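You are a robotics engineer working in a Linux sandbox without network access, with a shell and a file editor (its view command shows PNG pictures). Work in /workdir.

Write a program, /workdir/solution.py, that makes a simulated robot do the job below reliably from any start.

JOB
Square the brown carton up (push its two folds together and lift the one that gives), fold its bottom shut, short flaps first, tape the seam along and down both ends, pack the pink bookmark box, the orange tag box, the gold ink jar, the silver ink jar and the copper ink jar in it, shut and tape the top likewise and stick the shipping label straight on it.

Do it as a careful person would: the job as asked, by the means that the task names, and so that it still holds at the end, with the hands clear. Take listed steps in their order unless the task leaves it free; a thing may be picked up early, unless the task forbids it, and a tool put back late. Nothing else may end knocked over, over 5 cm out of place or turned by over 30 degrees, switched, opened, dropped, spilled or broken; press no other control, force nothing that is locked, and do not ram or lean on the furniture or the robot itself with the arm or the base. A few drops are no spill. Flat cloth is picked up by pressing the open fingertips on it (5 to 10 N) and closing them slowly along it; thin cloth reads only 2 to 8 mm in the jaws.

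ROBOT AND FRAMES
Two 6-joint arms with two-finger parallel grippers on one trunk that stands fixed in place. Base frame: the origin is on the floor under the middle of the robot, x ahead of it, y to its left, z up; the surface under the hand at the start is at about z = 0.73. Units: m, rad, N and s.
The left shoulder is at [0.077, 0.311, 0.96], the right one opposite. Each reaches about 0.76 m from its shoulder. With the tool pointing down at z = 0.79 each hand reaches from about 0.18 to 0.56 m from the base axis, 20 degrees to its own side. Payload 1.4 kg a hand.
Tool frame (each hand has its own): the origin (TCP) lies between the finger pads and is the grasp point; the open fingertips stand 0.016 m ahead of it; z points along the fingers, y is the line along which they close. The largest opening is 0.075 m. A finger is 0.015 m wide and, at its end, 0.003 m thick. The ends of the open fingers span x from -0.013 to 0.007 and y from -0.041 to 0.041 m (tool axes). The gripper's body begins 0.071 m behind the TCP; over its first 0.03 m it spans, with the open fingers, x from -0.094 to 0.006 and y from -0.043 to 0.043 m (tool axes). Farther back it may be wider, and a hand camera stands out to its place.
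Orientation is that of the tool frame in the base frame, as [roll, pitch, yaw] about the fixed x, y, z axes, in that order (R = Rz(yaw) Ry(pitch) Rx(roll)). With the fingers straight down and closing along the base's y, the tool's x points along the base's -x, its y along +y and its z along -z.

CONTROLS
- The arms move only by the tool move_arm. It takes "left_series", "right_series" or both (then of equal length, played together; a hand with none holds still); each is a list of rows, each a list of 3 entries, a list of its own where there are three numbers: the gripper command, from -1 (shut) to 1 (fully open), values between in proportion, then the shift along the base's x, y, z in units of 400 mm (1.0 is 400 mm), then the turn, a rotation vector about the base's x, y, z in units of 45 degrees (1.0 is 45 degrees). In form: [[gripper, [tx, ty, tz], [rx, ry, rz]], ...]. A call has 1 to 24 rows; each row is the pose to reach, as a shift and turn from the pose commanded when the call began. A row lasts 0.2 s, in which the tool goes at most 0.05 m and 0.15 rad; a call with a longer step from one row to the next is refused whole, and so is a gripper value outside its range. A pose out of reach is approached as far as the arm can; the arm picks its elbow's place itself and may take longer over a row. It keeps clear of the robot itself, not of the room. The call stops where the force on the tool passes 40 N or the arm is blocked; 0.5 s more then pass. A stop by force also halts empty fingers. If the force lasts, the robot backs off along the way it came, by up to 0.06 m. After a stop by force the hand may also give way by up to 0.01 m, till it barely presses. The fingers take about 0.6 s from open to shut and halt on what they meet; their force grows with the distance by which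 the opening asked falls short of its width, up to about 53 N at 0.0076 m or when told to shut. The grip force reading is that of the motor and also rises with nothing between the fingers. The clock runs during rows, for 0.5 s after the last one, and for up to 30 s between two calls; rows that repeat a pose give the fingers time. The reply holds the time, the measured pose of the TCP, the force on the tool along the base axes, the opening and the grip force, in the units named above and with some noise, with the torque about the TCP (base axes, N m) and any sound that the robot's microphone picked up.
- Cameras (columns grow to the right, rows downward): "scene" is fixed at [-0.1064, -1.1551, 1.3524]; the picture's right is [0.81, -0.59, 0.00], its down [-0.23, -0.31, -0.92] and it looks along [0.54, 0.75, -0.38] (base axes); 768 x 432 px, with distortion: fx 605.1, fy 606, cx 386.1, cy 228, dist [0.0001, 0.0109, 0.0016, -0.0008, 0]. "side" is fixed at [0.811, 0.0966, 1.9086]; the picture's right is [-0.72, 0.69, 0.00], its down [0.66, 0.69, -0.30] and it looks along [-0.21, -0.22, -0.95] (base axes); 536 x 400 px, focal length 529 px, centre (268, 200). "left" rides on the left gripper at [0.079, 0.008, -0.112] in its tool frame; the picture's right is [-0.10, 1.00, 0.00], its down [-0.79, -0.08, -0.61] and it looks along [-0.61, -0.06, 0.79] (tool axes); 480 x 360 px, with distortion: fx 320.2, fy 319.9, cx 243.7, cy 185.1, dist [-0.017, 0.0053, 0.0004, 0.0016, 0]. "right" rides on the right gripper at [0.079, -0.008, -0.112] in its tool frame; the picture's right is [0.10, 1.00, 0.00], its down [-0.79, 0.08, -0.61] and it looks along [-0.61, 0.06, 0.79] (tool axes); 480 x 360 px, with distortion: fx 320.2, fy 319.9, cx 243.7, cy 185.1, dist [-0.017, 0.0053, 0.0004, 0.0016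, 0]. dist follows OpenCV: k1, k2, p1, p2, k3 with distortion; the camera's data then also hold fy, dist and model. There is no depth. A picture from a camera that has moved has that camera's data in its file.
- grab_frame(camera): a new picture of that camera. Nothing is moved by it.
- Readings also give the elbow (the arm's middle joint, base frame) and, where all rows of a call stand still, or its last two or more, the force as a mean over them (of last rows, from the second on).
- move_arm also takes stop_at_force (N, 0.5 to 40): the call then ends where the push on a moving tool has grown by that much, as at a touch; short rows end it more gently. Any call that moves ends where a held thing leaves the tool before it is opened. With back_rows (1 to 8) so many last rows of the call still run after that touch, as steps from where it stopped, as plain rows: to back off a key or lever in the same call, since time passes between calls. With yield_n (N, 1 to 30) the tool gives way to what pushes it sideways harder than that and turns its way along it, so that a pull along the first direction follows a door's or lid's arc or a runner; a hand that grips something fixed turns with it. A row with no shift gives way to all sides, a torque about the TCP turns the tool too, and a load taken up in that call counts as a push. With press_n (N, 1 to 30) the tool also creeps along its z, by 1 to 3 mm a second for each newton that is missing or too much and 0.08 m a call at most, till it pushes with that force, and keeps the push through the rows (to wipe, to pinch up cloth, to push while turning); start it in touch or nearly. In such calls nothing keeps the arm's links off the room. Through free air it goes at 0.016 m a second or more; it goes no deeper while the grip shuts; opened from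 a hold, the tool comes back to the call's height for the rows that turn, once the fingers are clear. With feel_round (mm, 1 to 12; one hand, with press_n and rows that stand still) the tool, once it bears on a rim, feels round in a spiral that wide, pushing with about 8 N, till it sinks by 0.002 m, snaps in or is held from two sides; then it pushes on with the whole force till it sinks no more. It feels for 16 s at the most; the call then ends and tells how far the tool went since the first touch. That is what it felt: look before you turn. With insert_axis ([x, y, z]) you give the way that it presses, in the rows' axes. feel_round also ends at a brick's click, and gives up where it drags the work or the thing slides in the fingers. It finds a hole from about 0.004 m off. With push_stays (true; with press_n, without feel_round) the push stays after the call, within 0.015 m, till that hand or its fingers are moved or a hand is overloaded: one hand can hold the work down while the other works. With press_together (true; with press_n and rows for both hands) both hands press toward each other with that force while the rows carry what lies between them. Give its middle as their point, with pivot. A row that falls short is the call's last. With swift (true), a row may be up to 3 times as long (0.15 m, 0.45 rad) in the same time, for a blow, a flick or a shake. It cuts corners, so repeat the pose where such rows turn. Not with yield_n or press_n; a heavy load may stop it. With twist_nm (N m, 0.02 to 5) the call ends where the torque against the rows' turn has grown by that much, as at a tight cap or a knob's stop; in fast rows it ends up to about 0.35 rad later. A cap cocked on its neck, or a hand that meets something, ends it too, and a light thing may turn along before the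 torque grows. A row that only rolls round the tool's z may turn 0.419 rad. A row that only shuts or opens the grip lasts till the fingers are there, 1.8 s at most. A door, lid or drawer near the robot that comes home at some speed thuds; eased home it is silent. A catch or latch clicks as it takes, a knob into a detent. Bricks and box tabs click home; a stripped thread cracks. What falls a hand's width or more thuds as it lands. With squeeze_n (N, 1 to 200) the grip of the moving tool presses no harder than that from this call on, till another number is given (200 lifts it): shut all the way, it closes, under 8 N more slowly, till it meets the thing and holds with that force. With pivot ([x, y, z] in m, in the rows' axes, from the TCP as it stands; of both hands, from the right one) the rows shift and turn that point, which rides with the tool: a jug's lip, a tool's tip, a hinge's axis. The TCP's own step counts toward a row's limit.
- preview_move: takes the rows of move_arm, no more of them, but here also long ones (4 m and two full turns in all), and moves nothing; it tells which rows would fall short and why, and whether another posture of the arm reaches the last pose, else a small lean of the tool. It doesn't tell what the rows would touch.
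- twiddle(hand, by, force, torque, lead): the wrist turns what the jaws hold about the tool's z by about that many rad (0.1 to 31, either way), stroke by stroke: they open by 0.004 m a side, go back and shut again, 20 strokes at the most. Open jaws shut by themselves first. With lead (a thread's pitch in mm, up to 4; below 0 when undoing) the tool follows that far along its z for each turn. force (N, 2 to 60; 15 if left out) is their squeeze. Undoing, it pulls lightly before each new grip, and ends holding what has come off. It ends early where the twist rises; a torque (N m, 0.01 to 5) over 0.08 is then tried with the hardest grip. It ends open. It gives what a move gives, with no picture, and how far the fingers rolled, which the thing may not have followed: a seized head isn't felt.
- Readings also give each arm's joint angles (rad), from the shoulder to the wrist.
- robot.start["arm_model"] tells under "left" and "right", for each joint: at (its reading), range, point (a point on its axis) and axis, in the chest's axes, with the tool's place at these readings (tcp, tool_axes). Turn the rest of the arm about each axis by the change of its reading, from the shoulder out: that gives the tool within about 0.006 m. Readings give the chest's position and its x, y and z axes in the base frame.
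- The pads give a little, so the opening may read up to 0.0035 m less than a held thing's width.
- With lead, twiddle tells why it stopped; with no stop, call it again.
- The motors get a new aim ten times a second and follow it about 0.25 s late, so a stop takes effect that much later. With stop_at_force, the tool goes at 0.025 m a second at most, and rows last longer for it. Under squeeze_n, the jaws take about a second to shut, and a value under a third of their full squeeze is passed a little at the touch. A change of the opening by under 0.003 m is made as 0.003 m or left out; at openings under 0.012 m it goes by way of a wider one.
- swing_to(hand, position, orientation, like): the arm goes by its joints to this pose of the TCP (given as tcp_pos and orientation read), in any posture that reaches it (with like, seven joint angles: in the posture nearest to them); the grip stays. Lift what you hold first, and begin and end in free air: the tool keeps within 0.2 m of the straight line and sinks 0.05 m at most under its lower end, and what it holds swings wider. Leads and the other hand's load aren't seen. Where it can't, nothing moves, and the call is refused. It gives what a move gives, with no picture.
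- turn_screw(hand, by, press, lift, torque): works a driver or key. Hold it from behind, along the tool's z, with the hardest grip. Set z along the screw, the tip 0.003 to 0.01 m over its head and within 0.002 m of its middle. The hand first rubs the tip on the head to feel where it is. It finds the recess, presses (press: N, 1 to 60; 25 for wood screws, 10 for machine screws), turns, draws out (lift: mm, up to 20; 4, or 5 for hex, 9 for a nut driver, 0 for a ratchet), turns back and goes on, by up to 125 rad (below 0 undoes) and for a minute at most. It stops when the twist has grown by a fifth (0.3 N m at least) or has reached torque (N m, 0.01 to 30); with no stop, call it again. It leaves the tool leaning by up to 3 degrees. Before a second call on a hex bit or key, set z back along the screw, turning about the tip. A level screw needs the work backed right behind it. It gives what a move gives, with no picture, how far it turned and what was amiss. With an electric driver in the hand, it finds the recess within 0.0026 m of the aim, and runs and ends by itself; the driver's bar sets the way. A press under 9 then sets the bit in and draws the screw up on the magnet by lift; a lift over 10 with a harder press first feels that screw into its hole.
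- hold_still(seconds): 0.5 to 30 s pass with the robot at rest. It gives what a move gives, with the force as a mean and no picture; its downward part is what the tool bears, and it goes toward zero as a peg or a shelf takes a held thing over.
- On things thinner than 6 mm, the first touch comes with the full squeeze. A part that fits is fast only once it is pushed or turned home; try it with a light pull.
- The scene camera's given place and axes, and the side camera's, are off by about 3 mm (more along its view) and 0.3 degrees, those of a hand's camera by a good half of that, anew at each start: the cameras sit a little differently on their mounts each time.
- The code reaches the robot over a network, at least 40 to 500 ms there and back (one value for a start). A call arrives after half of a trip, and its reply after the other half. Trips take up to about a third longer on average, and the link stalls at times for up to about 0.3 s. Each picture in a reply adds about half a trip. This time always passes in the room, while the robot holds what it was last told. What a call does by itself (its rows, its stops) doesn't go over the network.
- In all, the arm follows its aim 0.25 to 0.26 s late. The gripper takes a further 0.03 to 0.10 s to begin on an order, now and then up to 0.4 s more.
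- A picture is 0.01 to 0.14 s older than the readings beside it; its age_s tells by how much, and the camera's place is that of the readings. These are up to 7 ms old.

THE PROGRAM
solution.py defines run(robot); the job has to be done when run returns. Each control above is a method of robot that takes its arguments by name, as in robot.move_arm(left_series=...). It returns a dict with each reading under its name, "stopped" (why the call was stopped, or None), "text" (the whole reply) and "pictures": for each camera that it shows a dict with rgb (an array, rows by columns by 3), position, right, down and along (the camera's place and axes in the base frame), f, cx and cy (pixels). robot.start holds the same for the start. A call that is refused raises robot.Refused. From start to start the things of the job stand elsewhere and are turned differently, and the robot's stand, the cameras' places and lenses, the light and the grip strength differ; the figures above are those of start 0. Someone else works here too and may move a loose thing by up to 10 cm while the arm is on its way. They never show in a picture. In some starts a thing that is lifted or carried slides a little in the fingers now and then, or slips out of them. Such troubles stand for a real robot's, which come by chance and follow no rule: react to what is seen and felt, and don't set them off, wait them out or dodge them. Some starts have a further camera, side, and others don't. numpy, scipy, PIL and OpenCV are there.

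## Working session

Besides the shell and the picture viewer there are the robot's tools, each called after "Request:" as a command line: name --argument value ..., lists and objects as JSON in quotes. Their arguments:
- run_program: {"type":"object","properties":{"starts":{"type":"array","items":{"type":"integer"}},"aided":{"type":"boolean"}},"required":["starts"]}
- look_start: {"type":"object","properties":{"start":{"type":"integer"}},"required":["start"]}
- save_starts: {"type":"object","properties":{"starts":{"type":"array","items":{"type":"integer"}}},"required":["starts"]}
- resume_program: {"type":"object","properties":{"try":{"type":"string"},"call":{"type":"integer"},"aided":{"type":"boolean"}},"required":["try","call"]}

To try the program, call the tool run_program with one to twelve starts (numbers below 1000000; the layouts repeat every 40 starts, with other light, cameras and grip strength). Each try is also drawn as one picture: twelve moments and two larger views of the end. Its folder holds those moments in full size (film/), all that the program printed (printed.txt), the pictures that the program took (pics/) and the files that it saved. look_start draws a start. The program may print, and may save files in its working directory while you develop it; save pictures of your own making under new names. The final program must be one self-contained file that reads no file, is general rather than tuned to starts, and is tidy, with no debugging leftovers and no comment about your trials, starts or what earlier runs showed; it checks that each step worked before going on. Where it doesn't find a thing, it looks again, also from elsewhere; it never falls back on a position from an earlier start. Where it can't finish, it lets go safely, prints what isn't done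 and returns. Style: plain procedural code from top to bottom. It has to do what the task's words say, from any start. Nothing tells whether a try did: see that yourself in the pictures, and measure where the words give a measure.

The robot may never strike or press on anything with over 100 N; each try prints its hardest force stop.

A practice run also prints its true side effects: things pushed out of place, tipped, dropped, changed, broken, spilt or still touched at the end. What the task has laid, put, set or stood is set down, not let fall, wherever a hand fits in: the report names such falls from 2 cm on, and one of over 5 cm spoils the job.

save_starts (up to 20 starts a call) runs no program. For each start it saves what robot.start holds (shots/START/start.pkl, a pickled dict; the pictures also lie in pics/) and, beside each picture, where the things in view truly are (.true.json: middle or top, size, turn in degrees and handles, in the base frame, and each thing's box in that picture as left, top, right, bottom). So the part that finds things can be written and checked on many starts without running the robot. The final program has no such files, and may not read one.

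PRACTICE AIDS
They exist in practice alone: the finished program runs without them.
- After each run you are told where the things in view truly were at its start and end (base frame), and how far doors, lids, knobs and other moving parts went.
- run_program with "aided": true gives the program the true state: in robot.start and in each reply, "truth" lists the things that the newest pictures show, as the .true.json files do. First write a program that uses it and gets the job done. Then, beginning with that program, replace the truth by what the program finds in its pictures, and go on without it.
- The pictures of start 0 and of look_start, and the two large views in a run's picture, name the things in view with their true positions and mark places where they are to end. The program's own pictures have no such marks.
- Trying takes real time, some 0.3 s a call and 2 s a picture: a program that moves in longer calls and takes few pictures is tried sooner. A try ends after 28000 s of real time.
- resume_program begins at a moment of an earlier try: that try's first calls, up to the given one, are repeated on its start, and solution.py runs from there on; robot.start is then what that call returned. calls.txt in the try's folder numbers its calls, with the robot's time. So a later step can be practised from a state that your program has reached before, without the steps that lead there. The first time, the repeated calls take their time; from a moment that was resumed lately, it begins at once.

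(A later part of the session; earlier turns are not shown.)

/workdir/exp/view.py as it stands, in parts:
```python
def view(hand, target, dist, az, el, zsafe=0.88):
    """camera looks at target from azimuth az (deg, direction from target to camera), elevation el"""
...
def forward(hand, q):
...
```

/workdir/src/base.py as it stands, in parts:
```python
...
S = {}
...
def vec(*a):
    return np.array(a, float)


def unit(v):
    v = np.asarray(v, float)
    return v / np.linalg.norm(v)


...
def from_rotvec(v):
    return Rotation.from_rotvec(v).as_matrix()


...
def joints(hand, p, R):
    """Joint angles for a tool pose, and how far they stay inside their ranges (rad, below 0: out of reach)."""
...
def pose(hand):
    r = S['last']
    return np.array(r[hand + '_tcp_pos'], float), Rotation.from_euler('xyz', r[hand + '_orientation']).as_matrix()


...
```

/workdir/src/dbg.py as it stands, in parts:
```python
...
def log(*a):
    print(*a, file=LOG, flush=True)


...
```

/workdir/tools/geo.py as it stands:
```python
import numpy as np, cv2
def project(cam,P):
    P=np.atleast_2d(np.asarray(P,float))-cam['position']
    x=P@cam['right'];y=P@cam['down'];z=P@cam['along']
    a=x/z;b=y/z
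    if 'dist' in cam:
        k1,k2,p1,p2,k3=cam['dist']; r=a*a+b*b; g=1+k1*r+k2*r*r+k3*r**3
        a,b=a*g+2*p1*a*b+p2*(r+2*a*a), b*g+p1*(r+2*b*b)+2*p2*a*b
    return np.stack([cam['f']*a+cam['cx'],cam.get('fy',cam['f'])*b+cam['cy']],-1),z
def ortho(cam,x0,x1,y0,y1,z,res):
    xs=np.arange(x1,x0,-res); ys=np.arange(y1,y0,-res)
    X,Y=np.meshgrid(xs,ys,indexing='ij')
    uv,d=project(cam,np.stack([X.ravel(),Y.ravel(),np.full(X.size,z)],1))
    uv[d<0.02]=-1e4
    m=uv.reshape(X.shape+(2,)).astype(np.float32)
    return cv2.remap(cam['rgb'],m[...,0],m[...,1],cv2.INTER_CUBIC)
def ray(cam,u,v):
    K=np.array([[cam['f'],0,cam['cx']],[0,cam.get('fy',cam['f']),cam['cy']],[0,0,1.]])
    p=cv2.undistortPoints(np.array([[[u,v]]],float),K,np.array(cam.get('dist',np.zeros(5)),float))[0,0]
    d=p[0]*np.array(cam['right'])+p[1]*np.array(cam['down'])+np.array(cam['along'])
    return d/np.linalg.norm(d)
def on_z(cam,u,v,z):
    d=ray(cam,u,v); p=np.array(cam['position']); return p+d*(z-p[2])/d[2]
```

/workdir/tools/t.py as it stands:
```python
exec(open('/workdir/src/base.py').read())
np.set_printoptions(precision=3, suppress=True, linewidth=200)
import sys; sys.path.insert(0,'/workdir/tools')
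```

Request:
run_program --starts '[37,77,117]'

```text
start 37: the program ran to its end; ended at 228 s after 143 calls; force stops 0; side effects: none; picture: runs/007_start37/film.png
truly, at the start (base frame, m): brown carton middle [0.46, -0.155, 0.732], turned -90.0 degrees; pink bookmark box middle [0.385, 0.105, 0.746], turned -90.0 degrees; brown carton inside top [0.415, -0.155, 0.808], turned -90.0 degrees; orange tag box middle [0.47, 0.105, 0.75], turned -90.0 degrees; gold ink jar middle [0.548, 0.169, 0.754], turned -90.0 degrees; silver ink jar middle [0.548, 0.105, 0.754], turned -90.0 degrees; copper ink jar middle [0.548, 0.041, 0.754], turned -90.0 degrees; shipping label middle [0.677, 0.04, 0.805], turned -90.0 degrees; brown carton left bottom flap middle [0.375, -0.12, 0.738], turned to 0.0 degrees (shut 90.0, open 0.0); brown carton front bottom flap middle [0.371, -0.155, 0.732], turned to 0.0 degrees (shut 90.0, open 0.0); brown carton left wall middle [0.46, -0.12, 0.738], turned to 2.0 degrees (shut 90.0, open 0.0); brown carton back bottom flap middle [0.371, -0.305, 0.741], turned to 0.0 degrees (shut 90.0, open 0.0); brown carton right bottom flap middle [0.375, -0.34, 0.734], turned to -0.0 degrees (shut 90.0, open 0.0); brown carton back wall middle [0.46, -0.305, 0.741], turned to 178.0 degrees (shut 90.0, open 0.0); brown carton left top flap middle [0.545, -0.12, 0.738], turned to 0.0 degrees (shut 90.0, open 0.0); brown carton right wall middle [0.46, -0.34, 0.734], turned to 2.0 degrees (shut 90.0, open 0.0)
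truly, at the end (base frame, m): brown carton middle [0.46, -0.155, 0.732], turned -90.0 degrees; pink bookmark box middle [0.385, 0.105, 0.746], turned -90.0 degrees; brown carton inside top [0.415, -0.155, 0.808], turned -90.0 degrees; orange tag box middle [0.47, 0.105, 0.75], turned -90.0 degrees; gold ink jar middle [0.548, 0.169, 0.754], turned -90.0 degrees; silver ink jar middle [0.548, 0.105, 0.754], turned -90.0 degrees; copper ink jar middle [0.548, 0.041, 0.754], turned -90.0 degrees; shipping label middle [0.677, 0.04, 0.805], turned -90.0 degrees; brown carton right bottom flap middle [0.375, -0.34, 0.734], turned to -0.0 degrees (shut 90.0, open 0.0); red tape gun middle [0.53, -0.55, 0.759], turned 10.0 degrees; brown carton back bottom flap middle [0.371, -0.305, 0.741], turned to 0.0 degrees (shut 90.0, open 0.0); brown carton right wall middle [0.46, -0.34, 0.734], turned to 2.0 degrees (shut 90.0, open 0.0); brown carton back wall middle [0.46, -0.305, 0.741], turned to 178.0 degrees (shut 90.0, open 0.0); brown carton right top flap middle [0.545, -0.34, 0.734], turned to -0.0 degrees (shut 90.0, open 0.0); brown carton back top flap middle [0.549, -0.305, 0.741], turned to 0.0 degrees (shut 90.0, open 0.0); order tray middle [0.465, 0.105, 0.735], turned -90.0 degrees
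truly, parts that move: brown carton left bottom flap turns from 90 (shut) to 0 (open) degrees: 0 at the start, 0 to 0 on the way, 0 at the end; brown carton front bottom flap turns from 90 (shut) to 0 (open) degrees: 0 at the start, 0 to 0 on the way, 0 at the end; brown carton left wall turns from 90 (shut) to 0 (open) degrees: 2 at the start, 2 to 2 on the way, 2 at the end; brown carton back bottom flap turns from 90 (shut) to 0 (open) degrees: 0 at the start, 0 to 0 on the way, 0 at the end; brown carton right bottom flap turns from 90 (shut) to 0 (open) degrees: -0 at the start, -0 to -0 on the way, -0 at the end; brown carton back wall turns from 90 (shut) to 0 (open) degrees: 178 at the start, 178 to 178 on the way, 178 at the end; brown carton left top flap turns from 90 (shut) to 0 (open) degrees: 0 at the start, 0 to 0 on the way, 0 at the end; brown carton right wall turns from 90 (shut) to 0 (open) degrees: 2 at the start, 2 to 2 on the way, 2 at the end

start 77: the program ran to its end; ended at 266 s after 143 calls; force stops 0; side effects: none; picture: runs/007_start77/film.png
truly, at the start (base frame, m): brown carton middle [0.46, -0.155, 0.732], turned -90.0 degrees; pink bookmark box middle [0.385, 0.105, 0.746], turned -90.0 degrees; brown carton inside top [0.415, -0.155, 0.808], turned -90.0 degrees; orange tag box middle [0.47, 0.105, 0.75], turned -90.0 degrees; gold ink jar middle [0.548, 0.169, 0.754], turned -90.0 degrees; silver ink jar middle [0.548, 0.105, 0.754], turned -90.0 degrees; copper ink jar middle [0.548, 0.041, 0.754], turned -90.0 degrees; shipping label middle [0.677, 0.04, 0.805], turned -90.0 degrees; brown carton front bottom flap middle [0.371, -0.155, 0.732], turned to 0.0 degrees (shut 90.0, open 0.0);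 brown carton left bottom flap middle [0.375, -0.12, 0.738], turned to 0.0 degrees (shut 90.0, open 0.0); brown carton back bottom flap middle [0.371, -0.305, 0.741], turned to 0.0 degrees (shut 90.0, open 0.0); brown carton left wall middle [0.46, -0.12, 0.738], turned to 2.0 degrees (shut 90.0, open 0.0); brown carton right bottom flap middle [0.375, -0.34, 0.734], turned to -0.0 degrees (shut 90.0, open 0.0); brown carton back wall middle [0.46, -0.305, 0.741], turned to 178.0 degrees (shut 90.0, open 0.0); brown carton right wall middle [0.46, -0.34, 0.734], turned to 2.0 degrees (shut 90.0, open 0.0); brown carton left top flap middle [0.545, -0.12, 0.738], turned to 0.0 degrees (shut 90.0, open 0.0)
truly, at the end (base frame, m): brown carton middle [0.46, -0.155, 0.732], turned -90.0 degrees; pink bookmark box middle [0.385, 0.105, 0.746], turned -90.0 degrees; brown carton inside top [0.415, -0.155, 0.808], turned -90.0 degrees; orange tag box middle [0.47, 0.105, 0.75], turned -90.0 degrees; gold ink jar middle [0.548, 0.169, 0.754], turned -90.0 degrees; silver ink jar middle [0.548, 0.105, 0.754], turned -90.0 degrees; copper ink jar middle [0.548, 0.041, 0.754], turned -90.0 degrees; shipping label middle [0.677, 0.04, 0.805], turned -90.0 degrees; brown carton right bottom flap middle [0.375, -0.34, 0.734], turned to -0.0 degrees (shut 90.0, open 0.0); red tape gun middle [0.53, -0.55, 0.759], turned 10.0 degrees; brown carton back bottom flap middle [0.371, -0.305, 0.741], turned to 0.0 degrees (shut 90.0, open 0.0); brown carton right wall middle [0.46, -0.34, 0.734], turned to 2.0 degrees (shut 90.0, open 0.0); brown carton back wall middle [0.46, -0.305, 0.741], turned to 178.0 degrees (shut 90.0, open 0.0); brown carton right top flap middle [0.545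, -0.34, 0.734], turned to -0.0 degrees (shut 90.0, open 0.0); brown carton back top flap middle [0.549, -0.305, 0.741], turned to 0.0 degrees (shut 90.0, open 0.0); order tray middle [0.465, 0.105, 0.735], turned -90.0 degrees
truly, parts that move: brown carton front bottom flap turns from 90 (shut) to 0 (open) degrees: 0 at the start, 0 to 0 on the way, 0 at the end; brown carton left bottom flap turns from 90 (shut) to 0 (open) degrees: 0 at the start, 0 to 0 on the way, 0 at the end; brown carton back bottom flap turns from 90 (shut) to 0 (open) degrees: 0 at the start, 0 to 0 on the way, 0 at the end; brown carton left wall turns from 90 (shut) to 0 (open) degrees: 2 at the start, 2 to 2 on the way, 2 at the end; brown carton right bottom flap turns from 90 (shut) to 0 (open) degrees: -0 at the start, -0 to -0 on the way, -0 at the end; brown carton back wall turns from 90 (shut) to 0 (open) degrees: 178 at the start, 178 to 178 on the way, 178 at the end; brown carton right wall turns from 90 (shut) to 0 (open) degrees: 2 at the start, 2 to 2 on the way, 2 at the end; brown carton left top flap turns from 90 (shut) to 0 (open) degrees: 0 at the start, 0 to 0 on the way, 0 at the end

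start 117: the program ran to its end; ended at 261 s after 143 calls; force stops 0; side effects: none; picture: runs/007_start117/film.png
truly, at the start (base frame, m): brown carton middle [0.46, -0.155, 0.732], turned -90.0 degrees; pink bookmark box middle [0.385, 0.105, 0.746], turned -90.0 degrees; brown carton inside top [0.415, -0.155, 0.808], turned -90.0 degrees; orange tag box middle [0.47, 0.105, 0.75], turned -90.0 degrees; gold ink jar middle [0.548, 0.169, 0.754], turned -90.0 degrees; silver ink jar middle [0.548, 0.105, 0.754], turned -90.0 degrees; copper ink jar middle [0.548, 0.041, 0.754], turned -90.0 degrees; shipping label middle [0.677, 0.04, 0.805], turned -90.0 degrees; brown carton left bottom flap middle [0.375, -0.12, 0.738], turned to 0.0 degrees (shut 90.0, open 0.0); brown carton front bottom flap middle [0.371, -0.155, 0.732], turned to 0.0 degrees (shut 90.0, open 0.0); brown carton back bottom flap middle [0.371, -0.305, 0.741], turned to 0.0 degrees (shut 90.0, open 0.0); brown carton left wall middle [0.46, -0.12, 0.738], turned to 2.0 degrees (shut 90.0, open 0.0); brown carton right bottom flap middle [0.375, -0.34, 0.734], turned to -0.0 degrees (shut 90.0, open 0.0); brown carton back wall middle [0.46, -0.305, 0.741], turned to 178.0 degrees (shut 90.0, open 0.0); brown carton right wall middle [0.46, -0.34, 0.734], turned to 2.0 degrees (shut 90.0, open 0.0); brown carton left top flap middle [0.545, -0.12, 0.738], turned to 0.0 degrees (shut 90.0, open 0.0)
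truly, at the end (base frame, m): brown carton middle [0.46, -0.155, 0.732], turned -90.0 degrees; pink bookmark box middle [0.385, 0.105, 0.746], turned -90.0 degrees; brown carton inside top [0.415, -0.155, 0.808], turned -90.0 degrees; orange tag box middle [0.47, 0.105, 0.75], turned -90.0 degrees; gold ink jar middle [0.548, 0.169, 0.754], turned -90.0 degrees; silver ink jar middle [0.548, 0.105, 0.754], turned -90.0 degrees; copper ink jar middle [0.548, 0.041, 0.754], turned -90.0 degrees; shipping label middle [0.677, 0.04, 0.805], turned -90.0 degrees; brown carton right bottom flap middle [0.375, -0.34, 0.734], turned to -0.0 degrees (shut 90.0, open 0.0); red tape gun middle [0.53, -0.55, 0.759], turned 10.0 degrees; brown carton back bottom flap middle [0.371, -0.305, 0.741], turned to 0.0 degrees (shut 90.0, open 0.0); brown carton right wall middle [0.46, -0.34, 0.734], turned to 2.0 degrees (shut 90.0, open 0.0); brown carton back wall middle [0.46, -0.305, 0.741], turned to 178.0 degrees (shut 90.0, open 0.0); brown carton right top flap middle [0.545, -0.34, 0.734], turned to -0.0 degrees (shut 90.0, open 0.0); brown carton back top flap middle [0.549, -0.305, 0.741], turned to 0.0 degrees (shut 90.0, open 0.0); order tray middle [0.465, 0.105, 0.735], turned -90.0 degrees
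truly, parts that move: brown carton left bottom flap turns from 90 (shut) to 0 (open) degrees: 0 at the start, 0 to 0 on the way, 0 at the end; brown carton front bottom flap turns from 90 (shut) to 0 (open) degrees: 0 at the start, 0 to 0 on the way, 0 at the end; brown carton back bottom flap turns from 90 (shut) to 0 (open) degrees: 0 at the start, 0 to 0 on the way, 0 at the end; brown carton left wall turns from 90 (shut) to 0 (open) degrees: 2 at the start, 2 to 2 on the way, 2 at the end; brown carton right bottom flap turns from 90 (shut) to 0 (open) degrees: -0 at the start, -0 to -0 on the way, -0 at the end; brown carton back wall turns from 90 (shut) to 0 (open) degrees: 178 at the start, 178 to 178 on the way, 178 at the end; brown carton right wall turns from 90 (shut) to 0 (open) degrees: 2 at the start, 2 to 2 on the way, 2 at the end; brown carton left top flap turns from 90 (shut) to 0 (open) degrees: 0 at the start, 0 to 0 on the way, 0 at the end
```

```bash
cd /workdir; ls runs; grep -c . runs/*7/log.txt; grep -h '!' runs/00[789]*/log.txt | head
```

```text
003_start0
004_start0
005_start3
006_start37
007_start117
007_start37
007_start77
runs/006_start37/log.txt:82
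runs/007_start117/log.txt:99
runs/007_start37/log.txt:99
runs/007_start77/log.txt:99
```

```bash
cd /workdir; cat >> tools/t.py <<'E'
import pickle, glob
from geo import *
from scipy.optimize import least_squares
from scipy.ndimage import map_coordinates, gaussian_filter
def recs(d):
    f=open(d+'/rec.pkl','rb'); out=[]
    while True:
        try: out.append(pickle.load(f))
        except EOFError: return out
E
python3 -c "
exec(open('tools/t.py').read())
R=[r for r in recs('runs/007_start37') if r[0]=='snap']
ims=[]
for r in R[2:8]+R[24:30]:
    cam=r[3]; im=cam['rgb'].copy()
    P=np.array([[0.335,-0.045,0.738],[0.585,-0.045,0.738],[0.585,-0.415,0.742],[0.335,-0.415,0.742]])
    pts=np.concatenate([np.linspace(P[i],P[(i+1)%4],30) for i in range(4)])
    uv,z=project(cam,pts)
    for p in uv[z>0.05]: cv2.circle(im,tuple(np.clip(p,-999,999).astype(int)),1,(255,0,0),-1)
    ims.append(im)
cv2.imwrite('v/a.png',np.vstack([np.hstack(ims[i:i+4]) for i in range(0,12,4)])[:,:,::-1])
# joint tracking errors
for d in ['runs/007_start37','runs/007_start77','runs/007_start117']:
  for h in ['right','left']:
    E=[];D=[]
    for r in recs(d):
        if r[0]=='move' and h in r[4]:
            rows=r[4][h]
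            if len(rows)>24 and np.linalg.norm(rows[-1][0]-r[3][h][0])>1e-6: continue
            S['last']=r[2]
            qm=joints(h,*pose(h))[0]; qc=joints(h,*r[3][h])[0]; qp=joints(h,*rows[max(0,len(rows)-3)])[0]
            E.append(qm-qc); D.append(np.sign(qc-qp)*(np.abs(qc-qp)>0.03))
    E=np.degrees(E);D=np.array(D)
    print(d,h,'pos',np.array([E[D[:,j]>0,j].mean() for j in range(6)]).round(2),'neg',np.array([E[D[:,j]<0,j].mean() for j in range(6)]).round(2),'sd',np.array([E[D[:,j]>0,j].std() for j in range(6)]).round(2))
"
```

```text
runs/007_start37 right pos [-0.61 -0.83 -0.68 -1.05 -1.56 -1.34] neg [0.32  nan 1.22 1.28 1.59 1.38] sd [0.15 0.25 0.39 0.14 0.29 0.55]
runs/007_start37 left pos [-0.29 -0.84 -0.45 -1.1  -1.82 -1.57] neg [0.34  nan 0.19 1.2  1.59 1.37] sd [0.12 0.46 0.42 0.88 0.38 0.35]
runs/007_start77 right pos [-0.36 -0.76 -0.75 -1.03 -1.61 -1.54] neg [0.35  nan 1.3  1.35 1.67 1.46] sd [0.22 0.17 0.28 0.17 0.3  0.35]
runs/007_start77 left pos [-0.36 -1.06 -0.53 -1.55 -1.74 -1.58] neg [0.29  nan 0.91 1.33 1.62 1.49] sd [0.16 0.42 0.55 0.61 0.44 0.43]
runs/007_start117 right pos [-0.5  -0.85 -0.77 -1.22 -1.64 -1.46] neg [0.32  nan 1.7  1.15 1.57 1.26] sd [0.07 0.31 0.26 0.22 0.34 0.45]
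runs/007_start117 left pos [-0.38 -0.99 -0.81 -1.8  -1.48 -1.3 ] neg [0.22  nan 1.58 1.38 1.75 1.43] sd [0.22 0.57 0.54 0.89 0.37 0.5 ]<string>:25: RuntimeWarning: Mean of empty slice.
numpy/_core/_methods.py:144: RuntimeWarning: invalid value encountered in scalar divide
  ret = ret.dtype.type(ret / rcount)
```

View /workdir/v/a.png

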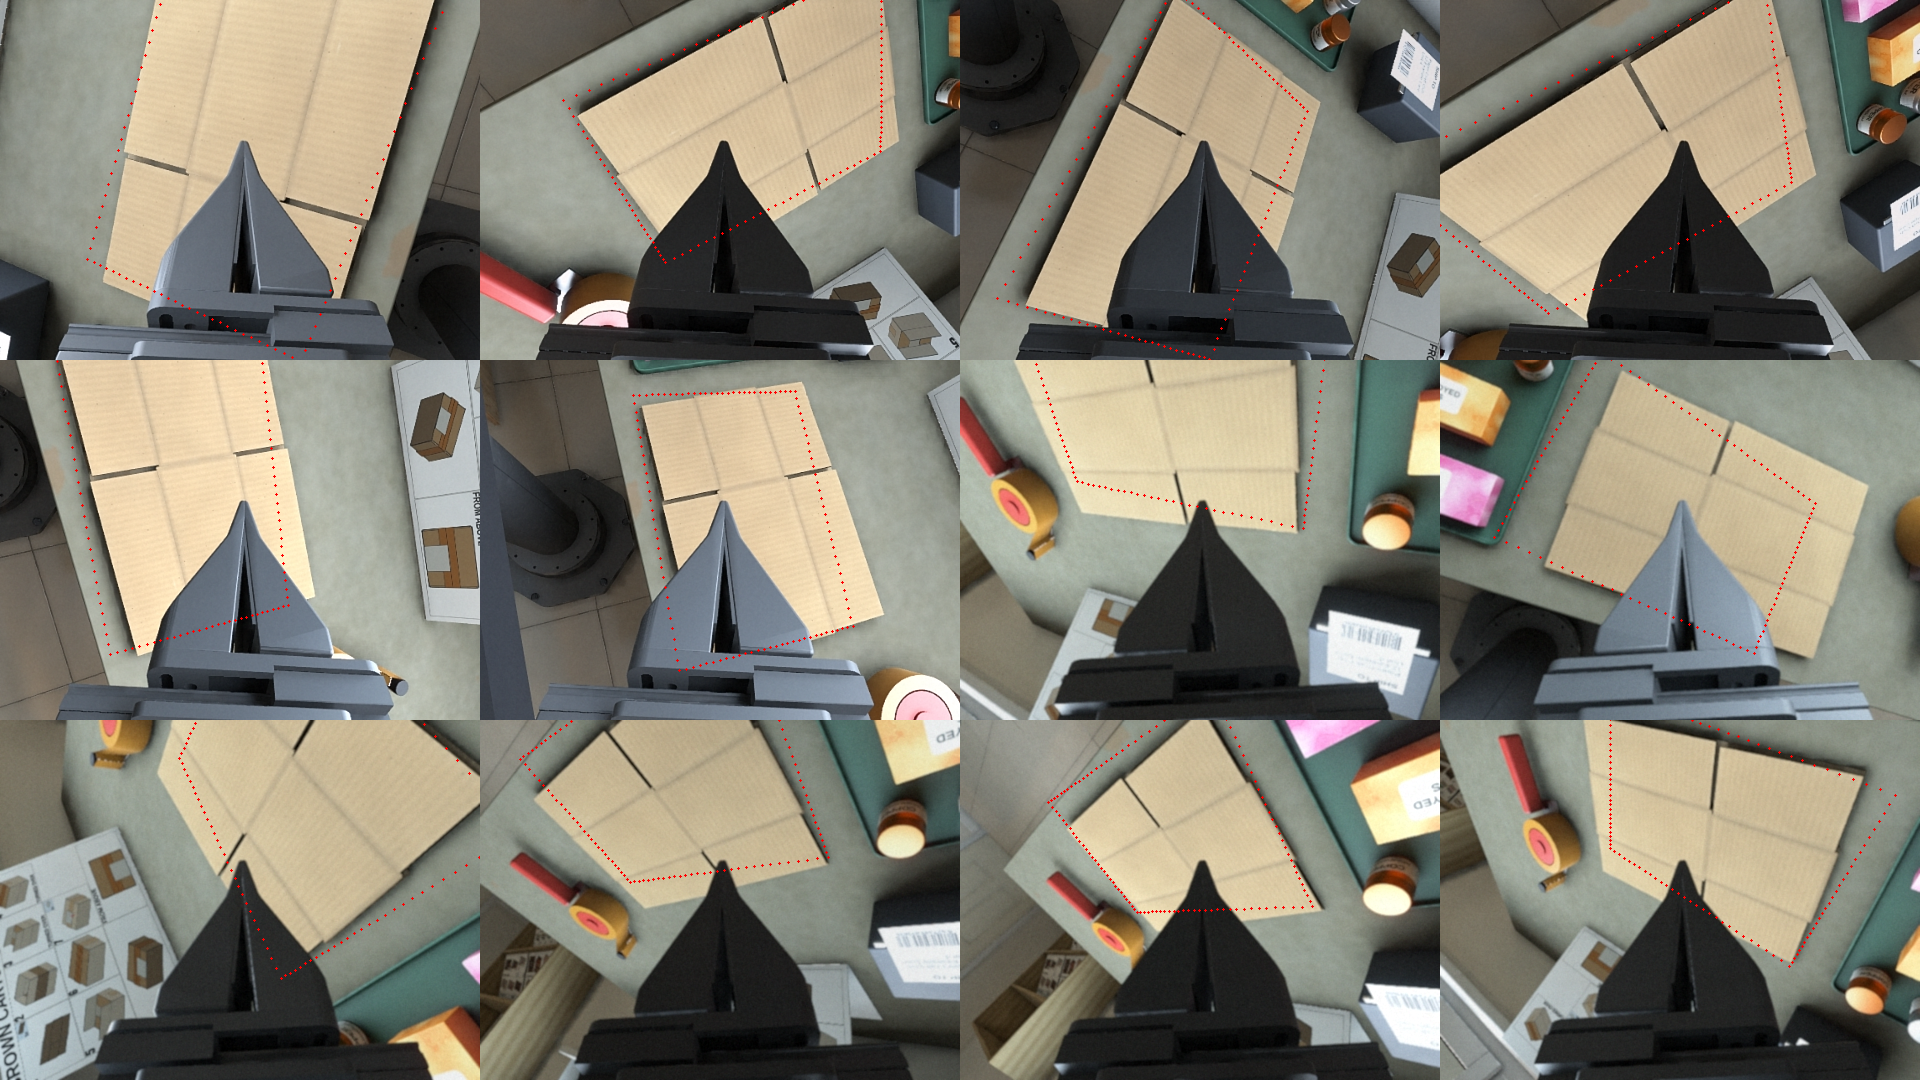

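```bash
cd /workdir; cat > tools/cal1.py <<'E'
exec(open('/workdir/tools/t.py').read())
def flat_edges(g):
    # g: long flap outer, short flap outer, slot half, left end, right end, flap inset ; canonical layout 37
    lo,so,sl,le,re,ins,mid=g
    x0=0.46; yA=-0.045+le; yD=-0.195+mid; yC=-0.415-re
    zA,zD=0.7372,0.7425
    E=[]
    for s in (-1,1):
        E+=[([x0+s*lo,yD-sl,zD],[x0+s*lo,yC+ins,zD],[s,0,0]),([x0+s*so,yD+sl,zD],[x0+s*so,yA-ins,zA],[s,0,0]),
            ([x0+s*lo,yC+ins,zD],[x0+s*.055,yC+ins,zD],[0,-1,0]),([x0+s*so,yA-ins,zA],[x0+s*.055,yA-ins,zA],[0,1,0]),
            ([x0+s*lo,yD-sl,zD],[x0+s*.055,yD-sl,zD],[0,1,0]),([x0+s*so,yD+sl,zD],[x0+s*.055,yD+sl,zD],[0,-1,0])]
    P=[];T=[];N=[]
    for a,b,n in E:
        a=np.array(a);b=np.array(b); k=max(6,int(round(np.linalg.norm(b-a)/0.006/4))*4) if False else (24 if n[0] else 10)
        t=np.linspace(.06,.94,k)[:,None]; P.append(a+(b-a)*t); T.append(np.tile(unit(b-a),(k,1))); N.append(np.tile(n,(k,1)))
    return np.concatenate(P),np.concatenate(T),np.concatenate(N).astype(float)
def moved(cam,x):
    R=from_rotvec(x[3:6]); c=dict(cam)
    for k in ('right','down','along'): c[k]=R@cam[k]
    c['position']=cam['position']+x[:3]; return c
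HM=np.zeros((360,480),np.uint8)
cv2.fillPoly(HM,[np.array([[243,128],[270,170],[345,255],[350,290],[440,300],[440,360],[45,360],[45,305],[135,290],[140,255],[215,170]])],1)
def tan(im):
    im=cv2.GaussianBlur(im.astype(np.float32),(0,0),1)+8
    r,g,b=im[...,0],im[...,1],im[...,2]
    return np.log(r/b),np.log(r/g),g
def fit(cam,g):
    P,T,N=flat_edges(g)
    a,b,l=tan(cam['rgb'])
    uv,z=project(cam,[[0.46,-0.23,0.74]])
    ys,xs=np.mgrid[:360,:480]
    Q=np.stack(np.meshgrid(np.linspace(.38,.54,8),np.linspace(-.37,-.09,12),[.74]),-1).reshape(-1,3)
    uv,z=project(cam,Q); ok=(uv[:,0]>0)&(uv[:,0]<479)&(uv[:,1]>0)&(uv[:,1]<359)
    u=uv[ok].astype(int); u=u[HM[u[:,1],u[:,0]]==0]
    ma,mb,ml=[np.median(c[u[:,1],u[:,0]]) for c in (a,b,l)]
    m=np.exp(-((a-ma)/0.15)**2-((b-mb)/0.07)**2)*(l>ml*.5)
    m=cv2.GaussianBlur(m.astype(np.float32),(0,0),1.5)
    def samp(img,uv): return map_coordinates(img,[uv[...,1],uv[...,0]],order=1,mode='constant')
    vis=(1-HM).astype(np.float32); vis[:2]=vis[-2:]=0; vis[:,:2]=vis[:,-2:]=0
    outer=np.ones(len(P),bool); outer[np.abs(P[:,1]+.195)<.006]=False
    x=np.zeros(6); B=np.stack([cam['right'],cam['down'],cam['along']],1)
    best=(-1,)
    for rz in np.radians(np.arange(-8,9,2)):
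        c=moved(cam,np.r_[0,0,0,B[:,2]*rz])
        for rx in np.radians(np.arange(-10,11,1.)):
          for ry in np.radians(np.arange(-10,11,1.)):
            w=B@[rx,ry,rz]; c=moved(cam,np.r_[0,0,0,w])
            uv,_=project(c,np.concatenate([(P-N*.012)[outer][::2],(P+N*.012)[outer][::2]])); v=samp(m,uv).reshape(2,-1); vv=samp(vis,uv).reshape(2,-1).min(0)
            sc=((v[0]-v[1]-0.3)*vv).sum()
            if sc>best[0]: best=(sc,w)
    x[3:]=best[1]
    L=np.log(cv2.GaussianBlur(cam['rgb'].astype(np.float32),(0,0),0.7)[...,0]+8)
    for wpx in (16,10,6,3,2,2):
        c=moved(cam,x); uv,z=project(c,P); t=project(c,P+T*.001)[0]-uv; t/=np.linalg.norm(t,axis=1)[:,None]
        n=np.stack([-t[:,1],t[:,0]],1); n*=np.sign(((project(c,P+N*.001)[0]-uv)*n).sum(1))[:,None]
        s=np.arange(-wpx,wpx+.1,.25); pts=uv[:,None]+s[None,:,None]*n[:,None]
        img=m if wpx>3 else cv2.GaussianBlur(cam['rgb'][...,0].astype(np.float32),(0,0),0.7)/255*2
        gr=samp(img,pts-n[:,None])-samp(img,pts+n[:,None]); ok=(samp(vis,pts).min(1)>.99)&(gr.max(1)>.08)
        if wpx>6: ok&=outer
        e=uv+s[gr.argmax(1)][:,None]*n
        f=lambda x: np.r_[((project(moved(cam,x),P[ok])[0]-e[ok])*n[ok]).sum(1),x[:3]/0.03]
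        r=least_squares(f,x,loss='cauchy',f_scale=max(.4,wpx/6)); x=r.x
    cov=np.linalg.inv(r.jac.T@r.jac)*.25
    return x,ok,e,n,np.median(np.abs(r.fun)),np.sqrt(np.diag(cov))
if __name__=='__main__':
    g=np.array([.1255,.1225,.003,.002,.002,.004,0]); out=[]
    for d in sys.argv[1:]:
        for r in recs(d):
            if r[0]=='snap' and r[2] in('left','right'):
                try: x,ok,e,n,res,sd=fit(r[3],g)
                except Exception as ex: continue
                out.append(dict(d=d,hand=r[2],cam={k:v for k,v in r[3].items() if k!='rgb'},last=r[4],cmd=r[6],x=x,ok=ok,e=e,n=n,res=res,sd=sd))
    pickle.dump(out,open('/workdir/v/cal1.pkl','wb'))
E
time python3 tools/cal1.py runs/007_start37 runs/007_start77 runs/007_start117; python3 -c "
exec(open('tools/t.py').read())
o=pickle.load(open('v/cal1.pkl','rb'))
print(len(o))
for a in o[:44:2]: print(a['hand'],(a['x'][:3]*1000).round(0),np.degrees(a['x'][3:]).round(1),a['ok'].sum(),round(a['res'],2),(a['sd'][:3]*1000).round(1))
"
```

```text
132
right [ -2. -10.  -1.] [ 0.7 -1.  -5. ] 108 0.24 [4.6 1.1 2.4]
right [21.  1.  6.] [ 0.6  6.5 -3.4] 133 0.22 [0.9 0.9 1.2]
right [28. -9.  2.] [ 2.7  6.3 -4.8] 123 0.21 [4.4 1.7 1.7]
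right [  0. -15.  -4.] [ 0.7  1.6 -5.6] 111 0.26 [2.4 1.6 0.6]
right [-5.  6. -2.] [-0.1 -1.5 -5.2] 72 0.23 [11.1 15.9 12.3]
right [17.  3.  4.] [ 0.3  2.5 -6.3] 72 0.02 [1.1 1.4 0.9]
right [5. 6. 4.] [-1.3  2.1 -5.5] 100 0.23 [1.1 0.8 0.5]
right [1. 8. 4.] [-1.1  1.6 -6.6] 84 0.24 [1.5 0.7 0.9]
right [22. -7. -6.] [ 2.2  6.1 -3.9] 111 0.25 [1.5 1.4 0.5]
right [ 8.  9. 10.] [-0.4  4.7 -5. ] 121 0.26 [0.8 1.1 0.6]
right [  4. -11.  -0.] [ 0.9  0.6 -5. ] 116 0.23 [5.6 2.3 2.2]
left [ 5. 25. -4.] [ 1.   0.2 -7. ] 85 0.24 [1.9 0.8 1.3]
left [  9.  14. -15.] [ 3.1 -1.6 -6.2] 78 0.22 [0.8 0.5 1.2]
left [15. 15. -6.] [-0.5  0.  -6.5] 115 0.21 [0.8 0.4 0.8]
left [ 8. 14. -2.] [-0.9 -1.4 -5.7] 108 0.21 [5.3 0.9 3.3]
left [ 9. 21. -8.] [ 1.8  0.9 -7.8] 83 0.02 [1.2 0.6 0.6]
left [36. -0.  1.] [ 7.1  3.2 -7.8] 116 0.24 [5.2 1.3 2.3]
left [ 19.  -5. -11.] [ 0.5  1.1 -7.6] 124 0.24 [1.6 0.5 0.8]
left [21. -7. -8.] [ 3.3  1.2 -8.3] 102 0.23 [1.5 0.5 0.7]
left [ 17. -10.   1.] [ 6.3  2.8 -7.5] 111 0.08 [2.5 1.5 3. ]
left [28. -8. -7.] [ 7.7  2.  -7.7] 110 0.24 [1.7 1.2 1.2]
left [10. -3. -9.] [ 1.4  0.3 -7.2] 131 0.25 [1.4 0.7 1.2]
real	0m43.241s
user	0m43.064s
sys	0m0.337s
```

```bash
cd /workdir; cat > tools/cal2.py <<'E'
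__name__='x'
exec(open('/workdir/tools/cal1.py').read()); exec(open('/workdir/exp/view.py').read())
o=pickle.load(open('/workdir/v/cal1.pkl','rb'))
g=np.array([.1255,.1225,.003,.002,.002,.004,0])
def prep(a):
    S['last']=a['last']; h=a['hand']; p,R=pose(h); a['p'],a['R']=p,R
    q=np.array(a['last'][h+'_joint angles']); s=-1 if h=='left' else 1
    a['q']=joints(h,p,R)[0]; a['qj']=vec(s*q[0],q[1],q[3],q[4],s*(np.pi/2-q[5]),s*q[6])
    a['qc']=joints(h,*a['cmd'][h])[0]
for a in o: prep(a)
o=[a for a in o if a['res']<0.4 and a['ok'].sum()>80]
def tau(h,q):
    # gravity torque features (Nm) from point masses
    def U(q):
        p,R=forward(h,q); pitch=q[1]+q[2]+q[3]-np.pi/2
        e=.264*np.cos(q[1]); w=e+.2522*np.cos(q[1]+q[2]-.2402); w2=w-.074*np.sin(pitch)
        return 9.81*(1.47*e/2+0.98*(e+w)/2+0.47*(w+w2)/2+0.4*w2+0.7*(p-R@vec(.044,0,.1))[2])
    return np.array([(U(q+np.eye(6)[j]*1e-4)-U(q))/1e-4 for j in range(6)])
for a in o: a['tau']=tau(a['hand'],a['q'])
def true_pose(a,x):
    h=a['hand']; q=a['q']
    dq=x[:6]-x[12:18]*a['tau']+x[18:24]*np.clip((a['q']-a['qc'])/0.005,-1,1)-x[24:30]*np.tanh(a['tau']/0.05)
    p0,R0=forward(h,q); p,R=forward(h,q+dq)
    B=from_rotvec(x[33:36]); b=vec(.06,.3 if h=='left' else -.3,.92)
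    p=b+B@(p-b)+x[30:33]; R=B@R
    return p+R@x[6:9],R@from_rotvec(x[9:12])
def camof(a,x):
    p,R=true_pose(a,x); D=R@a['R'].T; c=dict(a['cam'])
    for k in ('right','down','along'): c[k]=D@c[k]
    c['position']=p+D@(c['position']-a['p']); return c
def res(x,A,P):
    return np.concatenate([((project(camof(a,x),P[a['ok']])[0]-a['e'][a['ok']])*a['n'][a['ok']]).sum(1) for a in A])
def run(sel,show=True):
  P=flat_edges(g)[0]; tot=[]
  for d in sorted({a['d'] for a in o}):
    for h in ('right','left'):
        A=[a for a in o if a['d']==d and a['hand']==h]
        def f(y):
            x=np.zeros(36); x[sel]=y; return np.r_[res(x,A,P),y*10]
        r=least_squares(f,np.zeros(len(sel)),loss='soft_l1',f_scale=1.,max_nfev=30)
        x=np.zeros(36); x[sel]=r.x; k=np.full(36,57.3); k[6:9]=k[30:33]=1000
        tot.append(np.median(np.abs(r.fun)))
        if show: print(d[-3:],h[0],len(A),'%.2f'%tot[-1],(x*k)[sel].round(1))
  print(sel,np.round(tot,2))
E
python3 -c "
exec(open('tools/cal2.py').read())
print(np.abs(np.array([a['q']-a['qj'] for a in o])).max(0))
for a in o[:22:2]+o[-22::3]:
    D=from_rotvec(a['x'][3:]); p=a['cam']['position']+a['x'][:3]+D@(a['p']-a['cam']['position'])
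    print(a['hand'],np.degrees(a['q']).round(0),'tcp err',((p-a['p'])*1000).round(0),'rot in tool',np.degrees(a['R'].T@a['x'][3:]).round(1),'dq',np.degrees(joints(a['hand'],p,D@a['R'])[0]-a['q']).round(1))
run(list(range(6))); run(list(range(12)));run(list(range(12))+[13,14,15,16]);
"
```

```text
[0.002 0.005 0.01  0.006 0.002 0.003]
right [ 35.  24. 107.  48. -37. -65.] tcp err [  1. -11.  -0.] rot in tool [-1.8  1.   4.7] dq [-1.9  1.  -1.5  1.7 -0.   3.9]
right [-22.  22. 103.  71.  44.  28.] tcp err [ 9. -1.  0.] rot in tool [1.6 1.2 7.1] dq [ 0.2  3.1 -3.5  2.9 -0.7  5.5]
right [-17.  -1. 112.  51.  36.  85.] tcp err [13. -7. -4.] rot in tool [ 2.8 -0.6  7.8] dq [-0.3  4.4 -4.4  3.6 -0.6  5.5]
right [ 13.  24.  81.  70. -17. -90.] tcp err [  1. -12.  -4.] rot in tool [-3.  -0.5  5. ] dq [-2.1  3.3 -4.4  3.6  0.8  3.7]
right [  3.  32.  77.  79.  -2. -19.] tcp err [ 4. -2.  2.] rot in tool [-0.3  2.3  5.5] dq [-0.7  3.5 -5.2  4.  -0.5  4.9]
right [17. 27. 91. 60. -3. -4.] tcp err [ 1. -3.  1.] rot in tool [0.7 2.3 6.4] dq [-0.9  2.  -3.   3.2 -0.7  5.7]
right [-32.  24. 101.  64.  43.  73.] tcp err [ 8. -3. -6.] rot in tool [ 2.  -0.1  7.3] dq [ 0.3  2.9 -2.7  2.1 -0.5  6. ]
right [-14.   6. 105.  73.  26.  -7.] tcp err [3. 1. 3.] rot in tool [0.9 1.8 6.6] dq [ 0.1  2.3 -2.7  2.3 -1.   5.8]
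right [ 25.   2.  99.  71. -29. -79.] tcp err [  5. -11.   0.] rot in tool [-2.6  0.1  4.4] dq [-2.6  2.8 -3.6  2.3  0.8  2.8]
left [-68.  56.  31.  73.  38.  78.] tcp err [ 18.  10. -15.] rot in tool [ 3.6 -1.7 10.9] dq [ 2.7 -0.7  3.4 -0.4 -2.8 11.5]
left [-26.  36.  73.  60. -32.  -3.] tcp err [ 4.  8. -5.] rot in tool [1.5 3.2 5.5] dq [ 1.   4.1 -5.7  6.1 -1.6  8.8]
right [ 25.   2. 100.  70. -29. -79.] tcp err [  9. -12.  -0.] rot in tool [-2.9 -0.2  4.1] dq [-3.3  3.7 -4.6  2.4  1.2  1.9]
left [-30.  28. 115. -10. -36. -91.] tcp err [  5.  12. -16.] rot in tool [-4.1  1.8  5.3] dq [ 2.1  3.3 -5.2  8.3 -3.  10.4]
left [-42.  21.  90.  37. -25. -64.] tcp err [  9.  19. -11.] rot in tool [-3.2  3.2  5.6] dq [ 2.8  3.8 -5.2  7.4 -2.5 10.5]
left [-37.  47.  58.  49. -24. -81.] tcp err [  4.  18. -10.] rot in tool [-4.2  2.8  6. ] dq [  2.2   6.2 -10.3  10.4  -2.5  10.5]
left [-39.  27.  96.  31. -29. -62.] tcp err [ 7. 17. -9.] rot in tool [-2.9  3.3  5.3] dq [ 2.4  3.9 -5.3  7.7 -2.2 10.4]
left [-44.  31.  74.  50.  -6.  89.] tcp err [  8.   4. -10.] rot in tool [ 4.1 -2.   7.7] dq [ 1.8  3.5 -4.5  5.5 -2.4  9.9]
left [-47.  24.  70.  64.   3.  65.] tcp err [ 11.   9. -10.] rot in tool [4.2 0.  8.1] dq [ 2.2  2.5 -2.1  3.5 -2.2 10.1]
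left [-13.  22.  88.  74. -49. -15.] tcp err [7. 8. 2.] rot in tool [1.1 1.9 5. ] dq [ 1.3  3.6 -5.1  5.6 -1.3  9. ]
117 r 17 1.90 [-0.3  2.1 -2.5  2.6 -0.8  5.6]
117 l 21 1.96 [ 1.8  1.6 -1.1  3.2 -1.9  9.4]
t37 r 17 1.17 [-0.5  1.9 -2.5  2.8 -0.7  5.5]
t37 l 20 1.46 [ 1.6  2.1 -2.2  4.3 -1.8  9.5]
t77 r 18 1.45 [-0.3  2.2 -2.9  3.  -0.9  5.5]
t77 l 20 1.57 [ 1.8  1.7 -1.8  4.  -1.9  9.3]
[0, 1, 2, 3, 4, 5] [1.9  1.96 1.17 1.46 1.45 1.57]
117 r 17 1.16 [-0.5  0.1 -1.3  2.5 -0.6  2.7 -1.7  1.9 10.2  0.2 -0.1  2.7]
117 l 21 1.25 [ 2.2  0.2 -0.8  4.5 -2.3  4.8 -5.7  7.4 12.6 -0.5 -0.2  4.8]
t37 r 17 1.05 [-0.7  0.1 -1.2  2.5 -0.6  2.7 -2.8  3.3  7.   0.4 -0.   2.7]
t37 l 20 1.19 [ 2.   0.6 -1.6  5.2 -2.2  4.8 -4.7  5.7 14.4 -0.4 -0.2  4.8]
t77 r 18 1.18 [-0.5 -0.1 -1.3  2.8 -0.6  2.7 -3.5  3.   9.5  0.5 -0.1  2.6]
t77 l 20 1.09 [ 2.1  0.5 -1.4  4.9 -2.2  4.8 -5.1  7.3 11.2 -0.2 -0.1  4.7]
[0, 1, 2, 3, 4, 5, 6, 7, 8, 9, 10, 11] [1.16 1.25 1.05 1.19 1.18 1.09]
117 r 17 1.03 [-0.3  1.3  1.4  3.9 -0.8  2.8 -0.8  2.  12.   0.1 -0.1  2.8 -0.1 -0.9  1.7  0.5]
117 l 21 1.10 [ 1.7  2.6 -2.6  4.4 -1.7  4.6 -3.5  5.8  4.4 -0.6 -0.6  4.6 -0.1  0.1  0.2 -2.7]
t37 r 17 0.91 [-0.5  0.9  0.9  3.5 -0.8  2.8 -2.6  3.1  8.9  0.2 -0.   2.8 -0.  -0.7  1.5  0.3]
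t37 l 20 1.06 [ 1.6  3.7 -1.9  4.7 -1.6  4.6 -2.7  3.4  2.5 -0.6 -0.5  4.6 -0.1 -0.2  0.1 -3.5]
t77 r 18 0.99 [-0.3  0.8  1.2  3.9 -0.9  2.7 -3.4  2.9 11.4  0.2 -0.   2.7 -0.  -0.8  1.8  0.3]
t77 l 20 1.04 [ 1.7  3.4 -2.4  4.6 -1.7  4.6 -3.2  5.4  0.8 -0.4 -0.4  4.6 -0.1 -0.   0.1 -3.1]
[0, 1, 2, 3, 4, 5, 6, 7, 8, 9, 10, 11, 13, 14, 15, 16] [1.03 1.1  0.91 1.06 0.99 1.04]
```

```bash
cd /workdir; python3 -c "
exec(open('tools/cal2.py').read())
# carton geometry with free poses
A=[a for a in o if a['ok'].sum()>105][::2]
def f(y):
    P=flat_edges(y[:7])[0]
    return np.r_[np.concatenate([((project(moved(a['cam'],a['x']+y[7+6*i:13+6*i]),P[a['ok']])[0]-a['e'][a['ok']])*a['n'][a['ok']]).sum(1) for i,a in enumerate(A)]),(y[3]-.002)*1e4,(y[4]-.002)*1e4,(y[5]-.004)*1e4]
r=least_squares(f,np.r_[g,np.zeros(6*len(A))],loss='cauchy',f_scale=.4,max_nfev=12,x_scale=.01); print(r.x[:7]*1000,np.median(np.abs(r.fun)))
g=r.x[:7]
b=list(range(6))
run(b+list(range(24,30)))
run(b+list(range(18,24)))
run(b+[6,7,8,9,10,13,14,15,16,17]+list(range(18,30)))
run(b+[6,7,8,9,10,30,31,32,33,34])
"
```

```text
[127.347 123.449   2.926   2.001   2.001   3.999   0.527] 0.14706198323967024
117 r 17 0.80 [-0.   0.6 -0.6  1.7 -1.1  5.9  0.   0.6 -0.6  0.1 -0.5  0. ]
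117 l 21 1.68 [ 1.7  0.6 -0.3  3.  -1.7  9.2 -0.   0.6 -0.3  0.2 -0.1  0. ]
t37 r 17 0.63 [-0.3  0.5 -0.7  2.1 -0.9  5.7 -0.   0.5 -0.7  0.2 -0.2  0. ]
t37 l 20 1.23 [ 1.6  0.9 -0.9  4.  -1.7  9.4  0.   0.9 -0.9  0.  -0.2  0. ]
t77 r 18 0.81 [-0.1  0.6 -0.8  2.2 -1.   5.7 -0.   0.6 -0.8  0.1 -0.3  0. ]
t77 l 20 1.34 [ 1.7  0.7 -0.6  3.6 -1.7  9.2  0.   0.7 -0.6  0.1 -0.1  0. ]
[0, 1, 2, 3, 4, 5, 24, 25, 26, 27, 28, 29] [0.8  1.68 0.63 1.23 0.81 1.34]
117 r 17 0.96 [-0.2  0.6 -1.2  1.8 -0.9  5.8  0.2 -0.6 -0.   0.1 -0.3  0. ]
117 l 21 1.53 [ 1.8  1.9 -1.3  3.5 -1.9  9.3  0.2  0.4  0.   0.2  0.2  0.2]
t37 r 17 0.60 [-0.5  2.7 -1.6  2.2 -0.8  5.6  0.2  1.5 -0.   0.1 -0.1 -0. ]
t37 l 20 1.14 [ 1.7  1.9 -1.7  3.8 -2.   9.4  0.3  0.  -0.   0.1  0.1  0.2]
t77 r 18 0.83 [-0.2  0.7 -2.   2.4 -1.   5.6  0.2 -0.7 -0.   0.1 -0.2 -0.1]
t77 l 20 1.04 [ 1.9  1.9 -1.7  4.  -2.   9.3  0.3  0.2 -0.1  0.1  0.2  0.1]
[0, 1, 2, 3, 4, 5, 18, 19, 20, 21, 22, 23] [0.96 1.53 0.6  1.14 0.83 1.04]
117 r 17 0.52 [-0.3  0.5  0.1  2.3 -0.9  5.8  0.2  0.6  4.3  0.1 -0.1 -0.1 -0.4  0.2 -1.3  0.   0.3 -0.5  0.   0.   0.1 -0.   0.   0.5  0.1  0.2  0.1  0. ]
117 l 21 0.75 [ 1.8  1.8 -1.9  4.4 -1.9  9.3 -1.9  0.9 -0.8 -0.8 -0.3 -0.1  0.3  0.2 -2.2  0.   0.2  0.2  0.1  0.1  0.2  0.1  0.   1.8 -1.9 -0.2 -0.1  0. ]
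t37 r 17 0.53 [-0.4  1.1  0.1  2.4 -1.   5.8 -0.6  1.1  2.6  0.  -0.1 -0.  -0.3  0.7 -1.6 -0.   0.2  1.3 -0.   0.  -0.1 -0.   0.   1.1  0.1  0.1  0.3  0. ]
t37 l 20 0.67 [ 1.6  2.5 -2.4  4.6 -1.9  9.3 -1.1 -1.4 -3.9 -0.9 -0.1 -0.2  0.4 -0.2 -3.9  0.   0.3  0.3  0.1  0.1  0.2  0.1  0.   2.5 -2.4 -0.2  0.1  0. ]
t77 r 18 0.59 [-0.3  0.2  0.2  2.7 -1.   5.6 -2.   1.4  5.7  0.3 -0.1 -0.  -0.4  0.6 -0.7 -0.   0.2 -0.2 -0.  -0.  -0.1  0.  -0.   0.2  0.2  0.1  0.2  0. ]
t77 l 20 0.63 [ 1.7  2.3 -1.1  4.3 -1.8  9.2 -1.   0.6 -6.5 -0.6 -0.1 -0.1 -0.2  0.6 -3.7  0.   0.2  0.1  0.1  0.   0.2  0.1  0.   2.3 -1.1 -0.3  0.1  0. ]
[0, 1, 2, 3, 4, 5, 6, 7, 8, 9, 10, 13, 14, 15, 16, 17, 18, 19, 20, 21, 22, 23, 24, 25, 26, 27, 28, 29] [0.52 0.75 0.53 0.67 0.59 0.63]
117 r 17 0.48 [-0.2 -0.2  1.6  0.7 -0.9  5.7  1.4 -0.1 -1.6 -0.1 -0.2 10.9  0.7  0.7 -0.1 -0.4]
117 l 21 0.53 [ 0.6  1.9 -0.4  4.5 -2.   8.2 -0.2  2.5  0.8 -0.4 -0.7 15.5  0.9  1.1 -0.3 -1.3]
t37 r 17 0.51 [-0.2 -0.6  1.5  1.1 -0.7  5.8  0.2  0.6 -3.3  0.  -0.1 10.5 -0.6 -0.8 -0.3 -0.1]
t37 l 20 0.60 [ 0.4  2.1 -1.2  5.2 -2.   8.1  0.3  0.5  2.1 -0.4 -0.5 16.1  1.7 -2.8 -0.5 -1.5]
t77 r 18 0.56 [-0.1 -0.4  1.3  1.2 -0.8  5.7 -0.6  0.8 -2.5  0.1 -0.1 10.5  0.1 -1.4 -0.2 -0.4]
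t77 l 20 0.53 [ 0.7  2.  -1.   5.  -2.   8.2  0.1  2.5 -0.7 -0.1 -0.5 14.9  0.6 -1.5 -0.3 -1.4]
[0, 1, 2, 3, 4, 5, 6, 7, 8, 9, 10, 30, 31, 32, 33, 34] [0.48 0.53 0.51 0.6  0.56 0.53]
```

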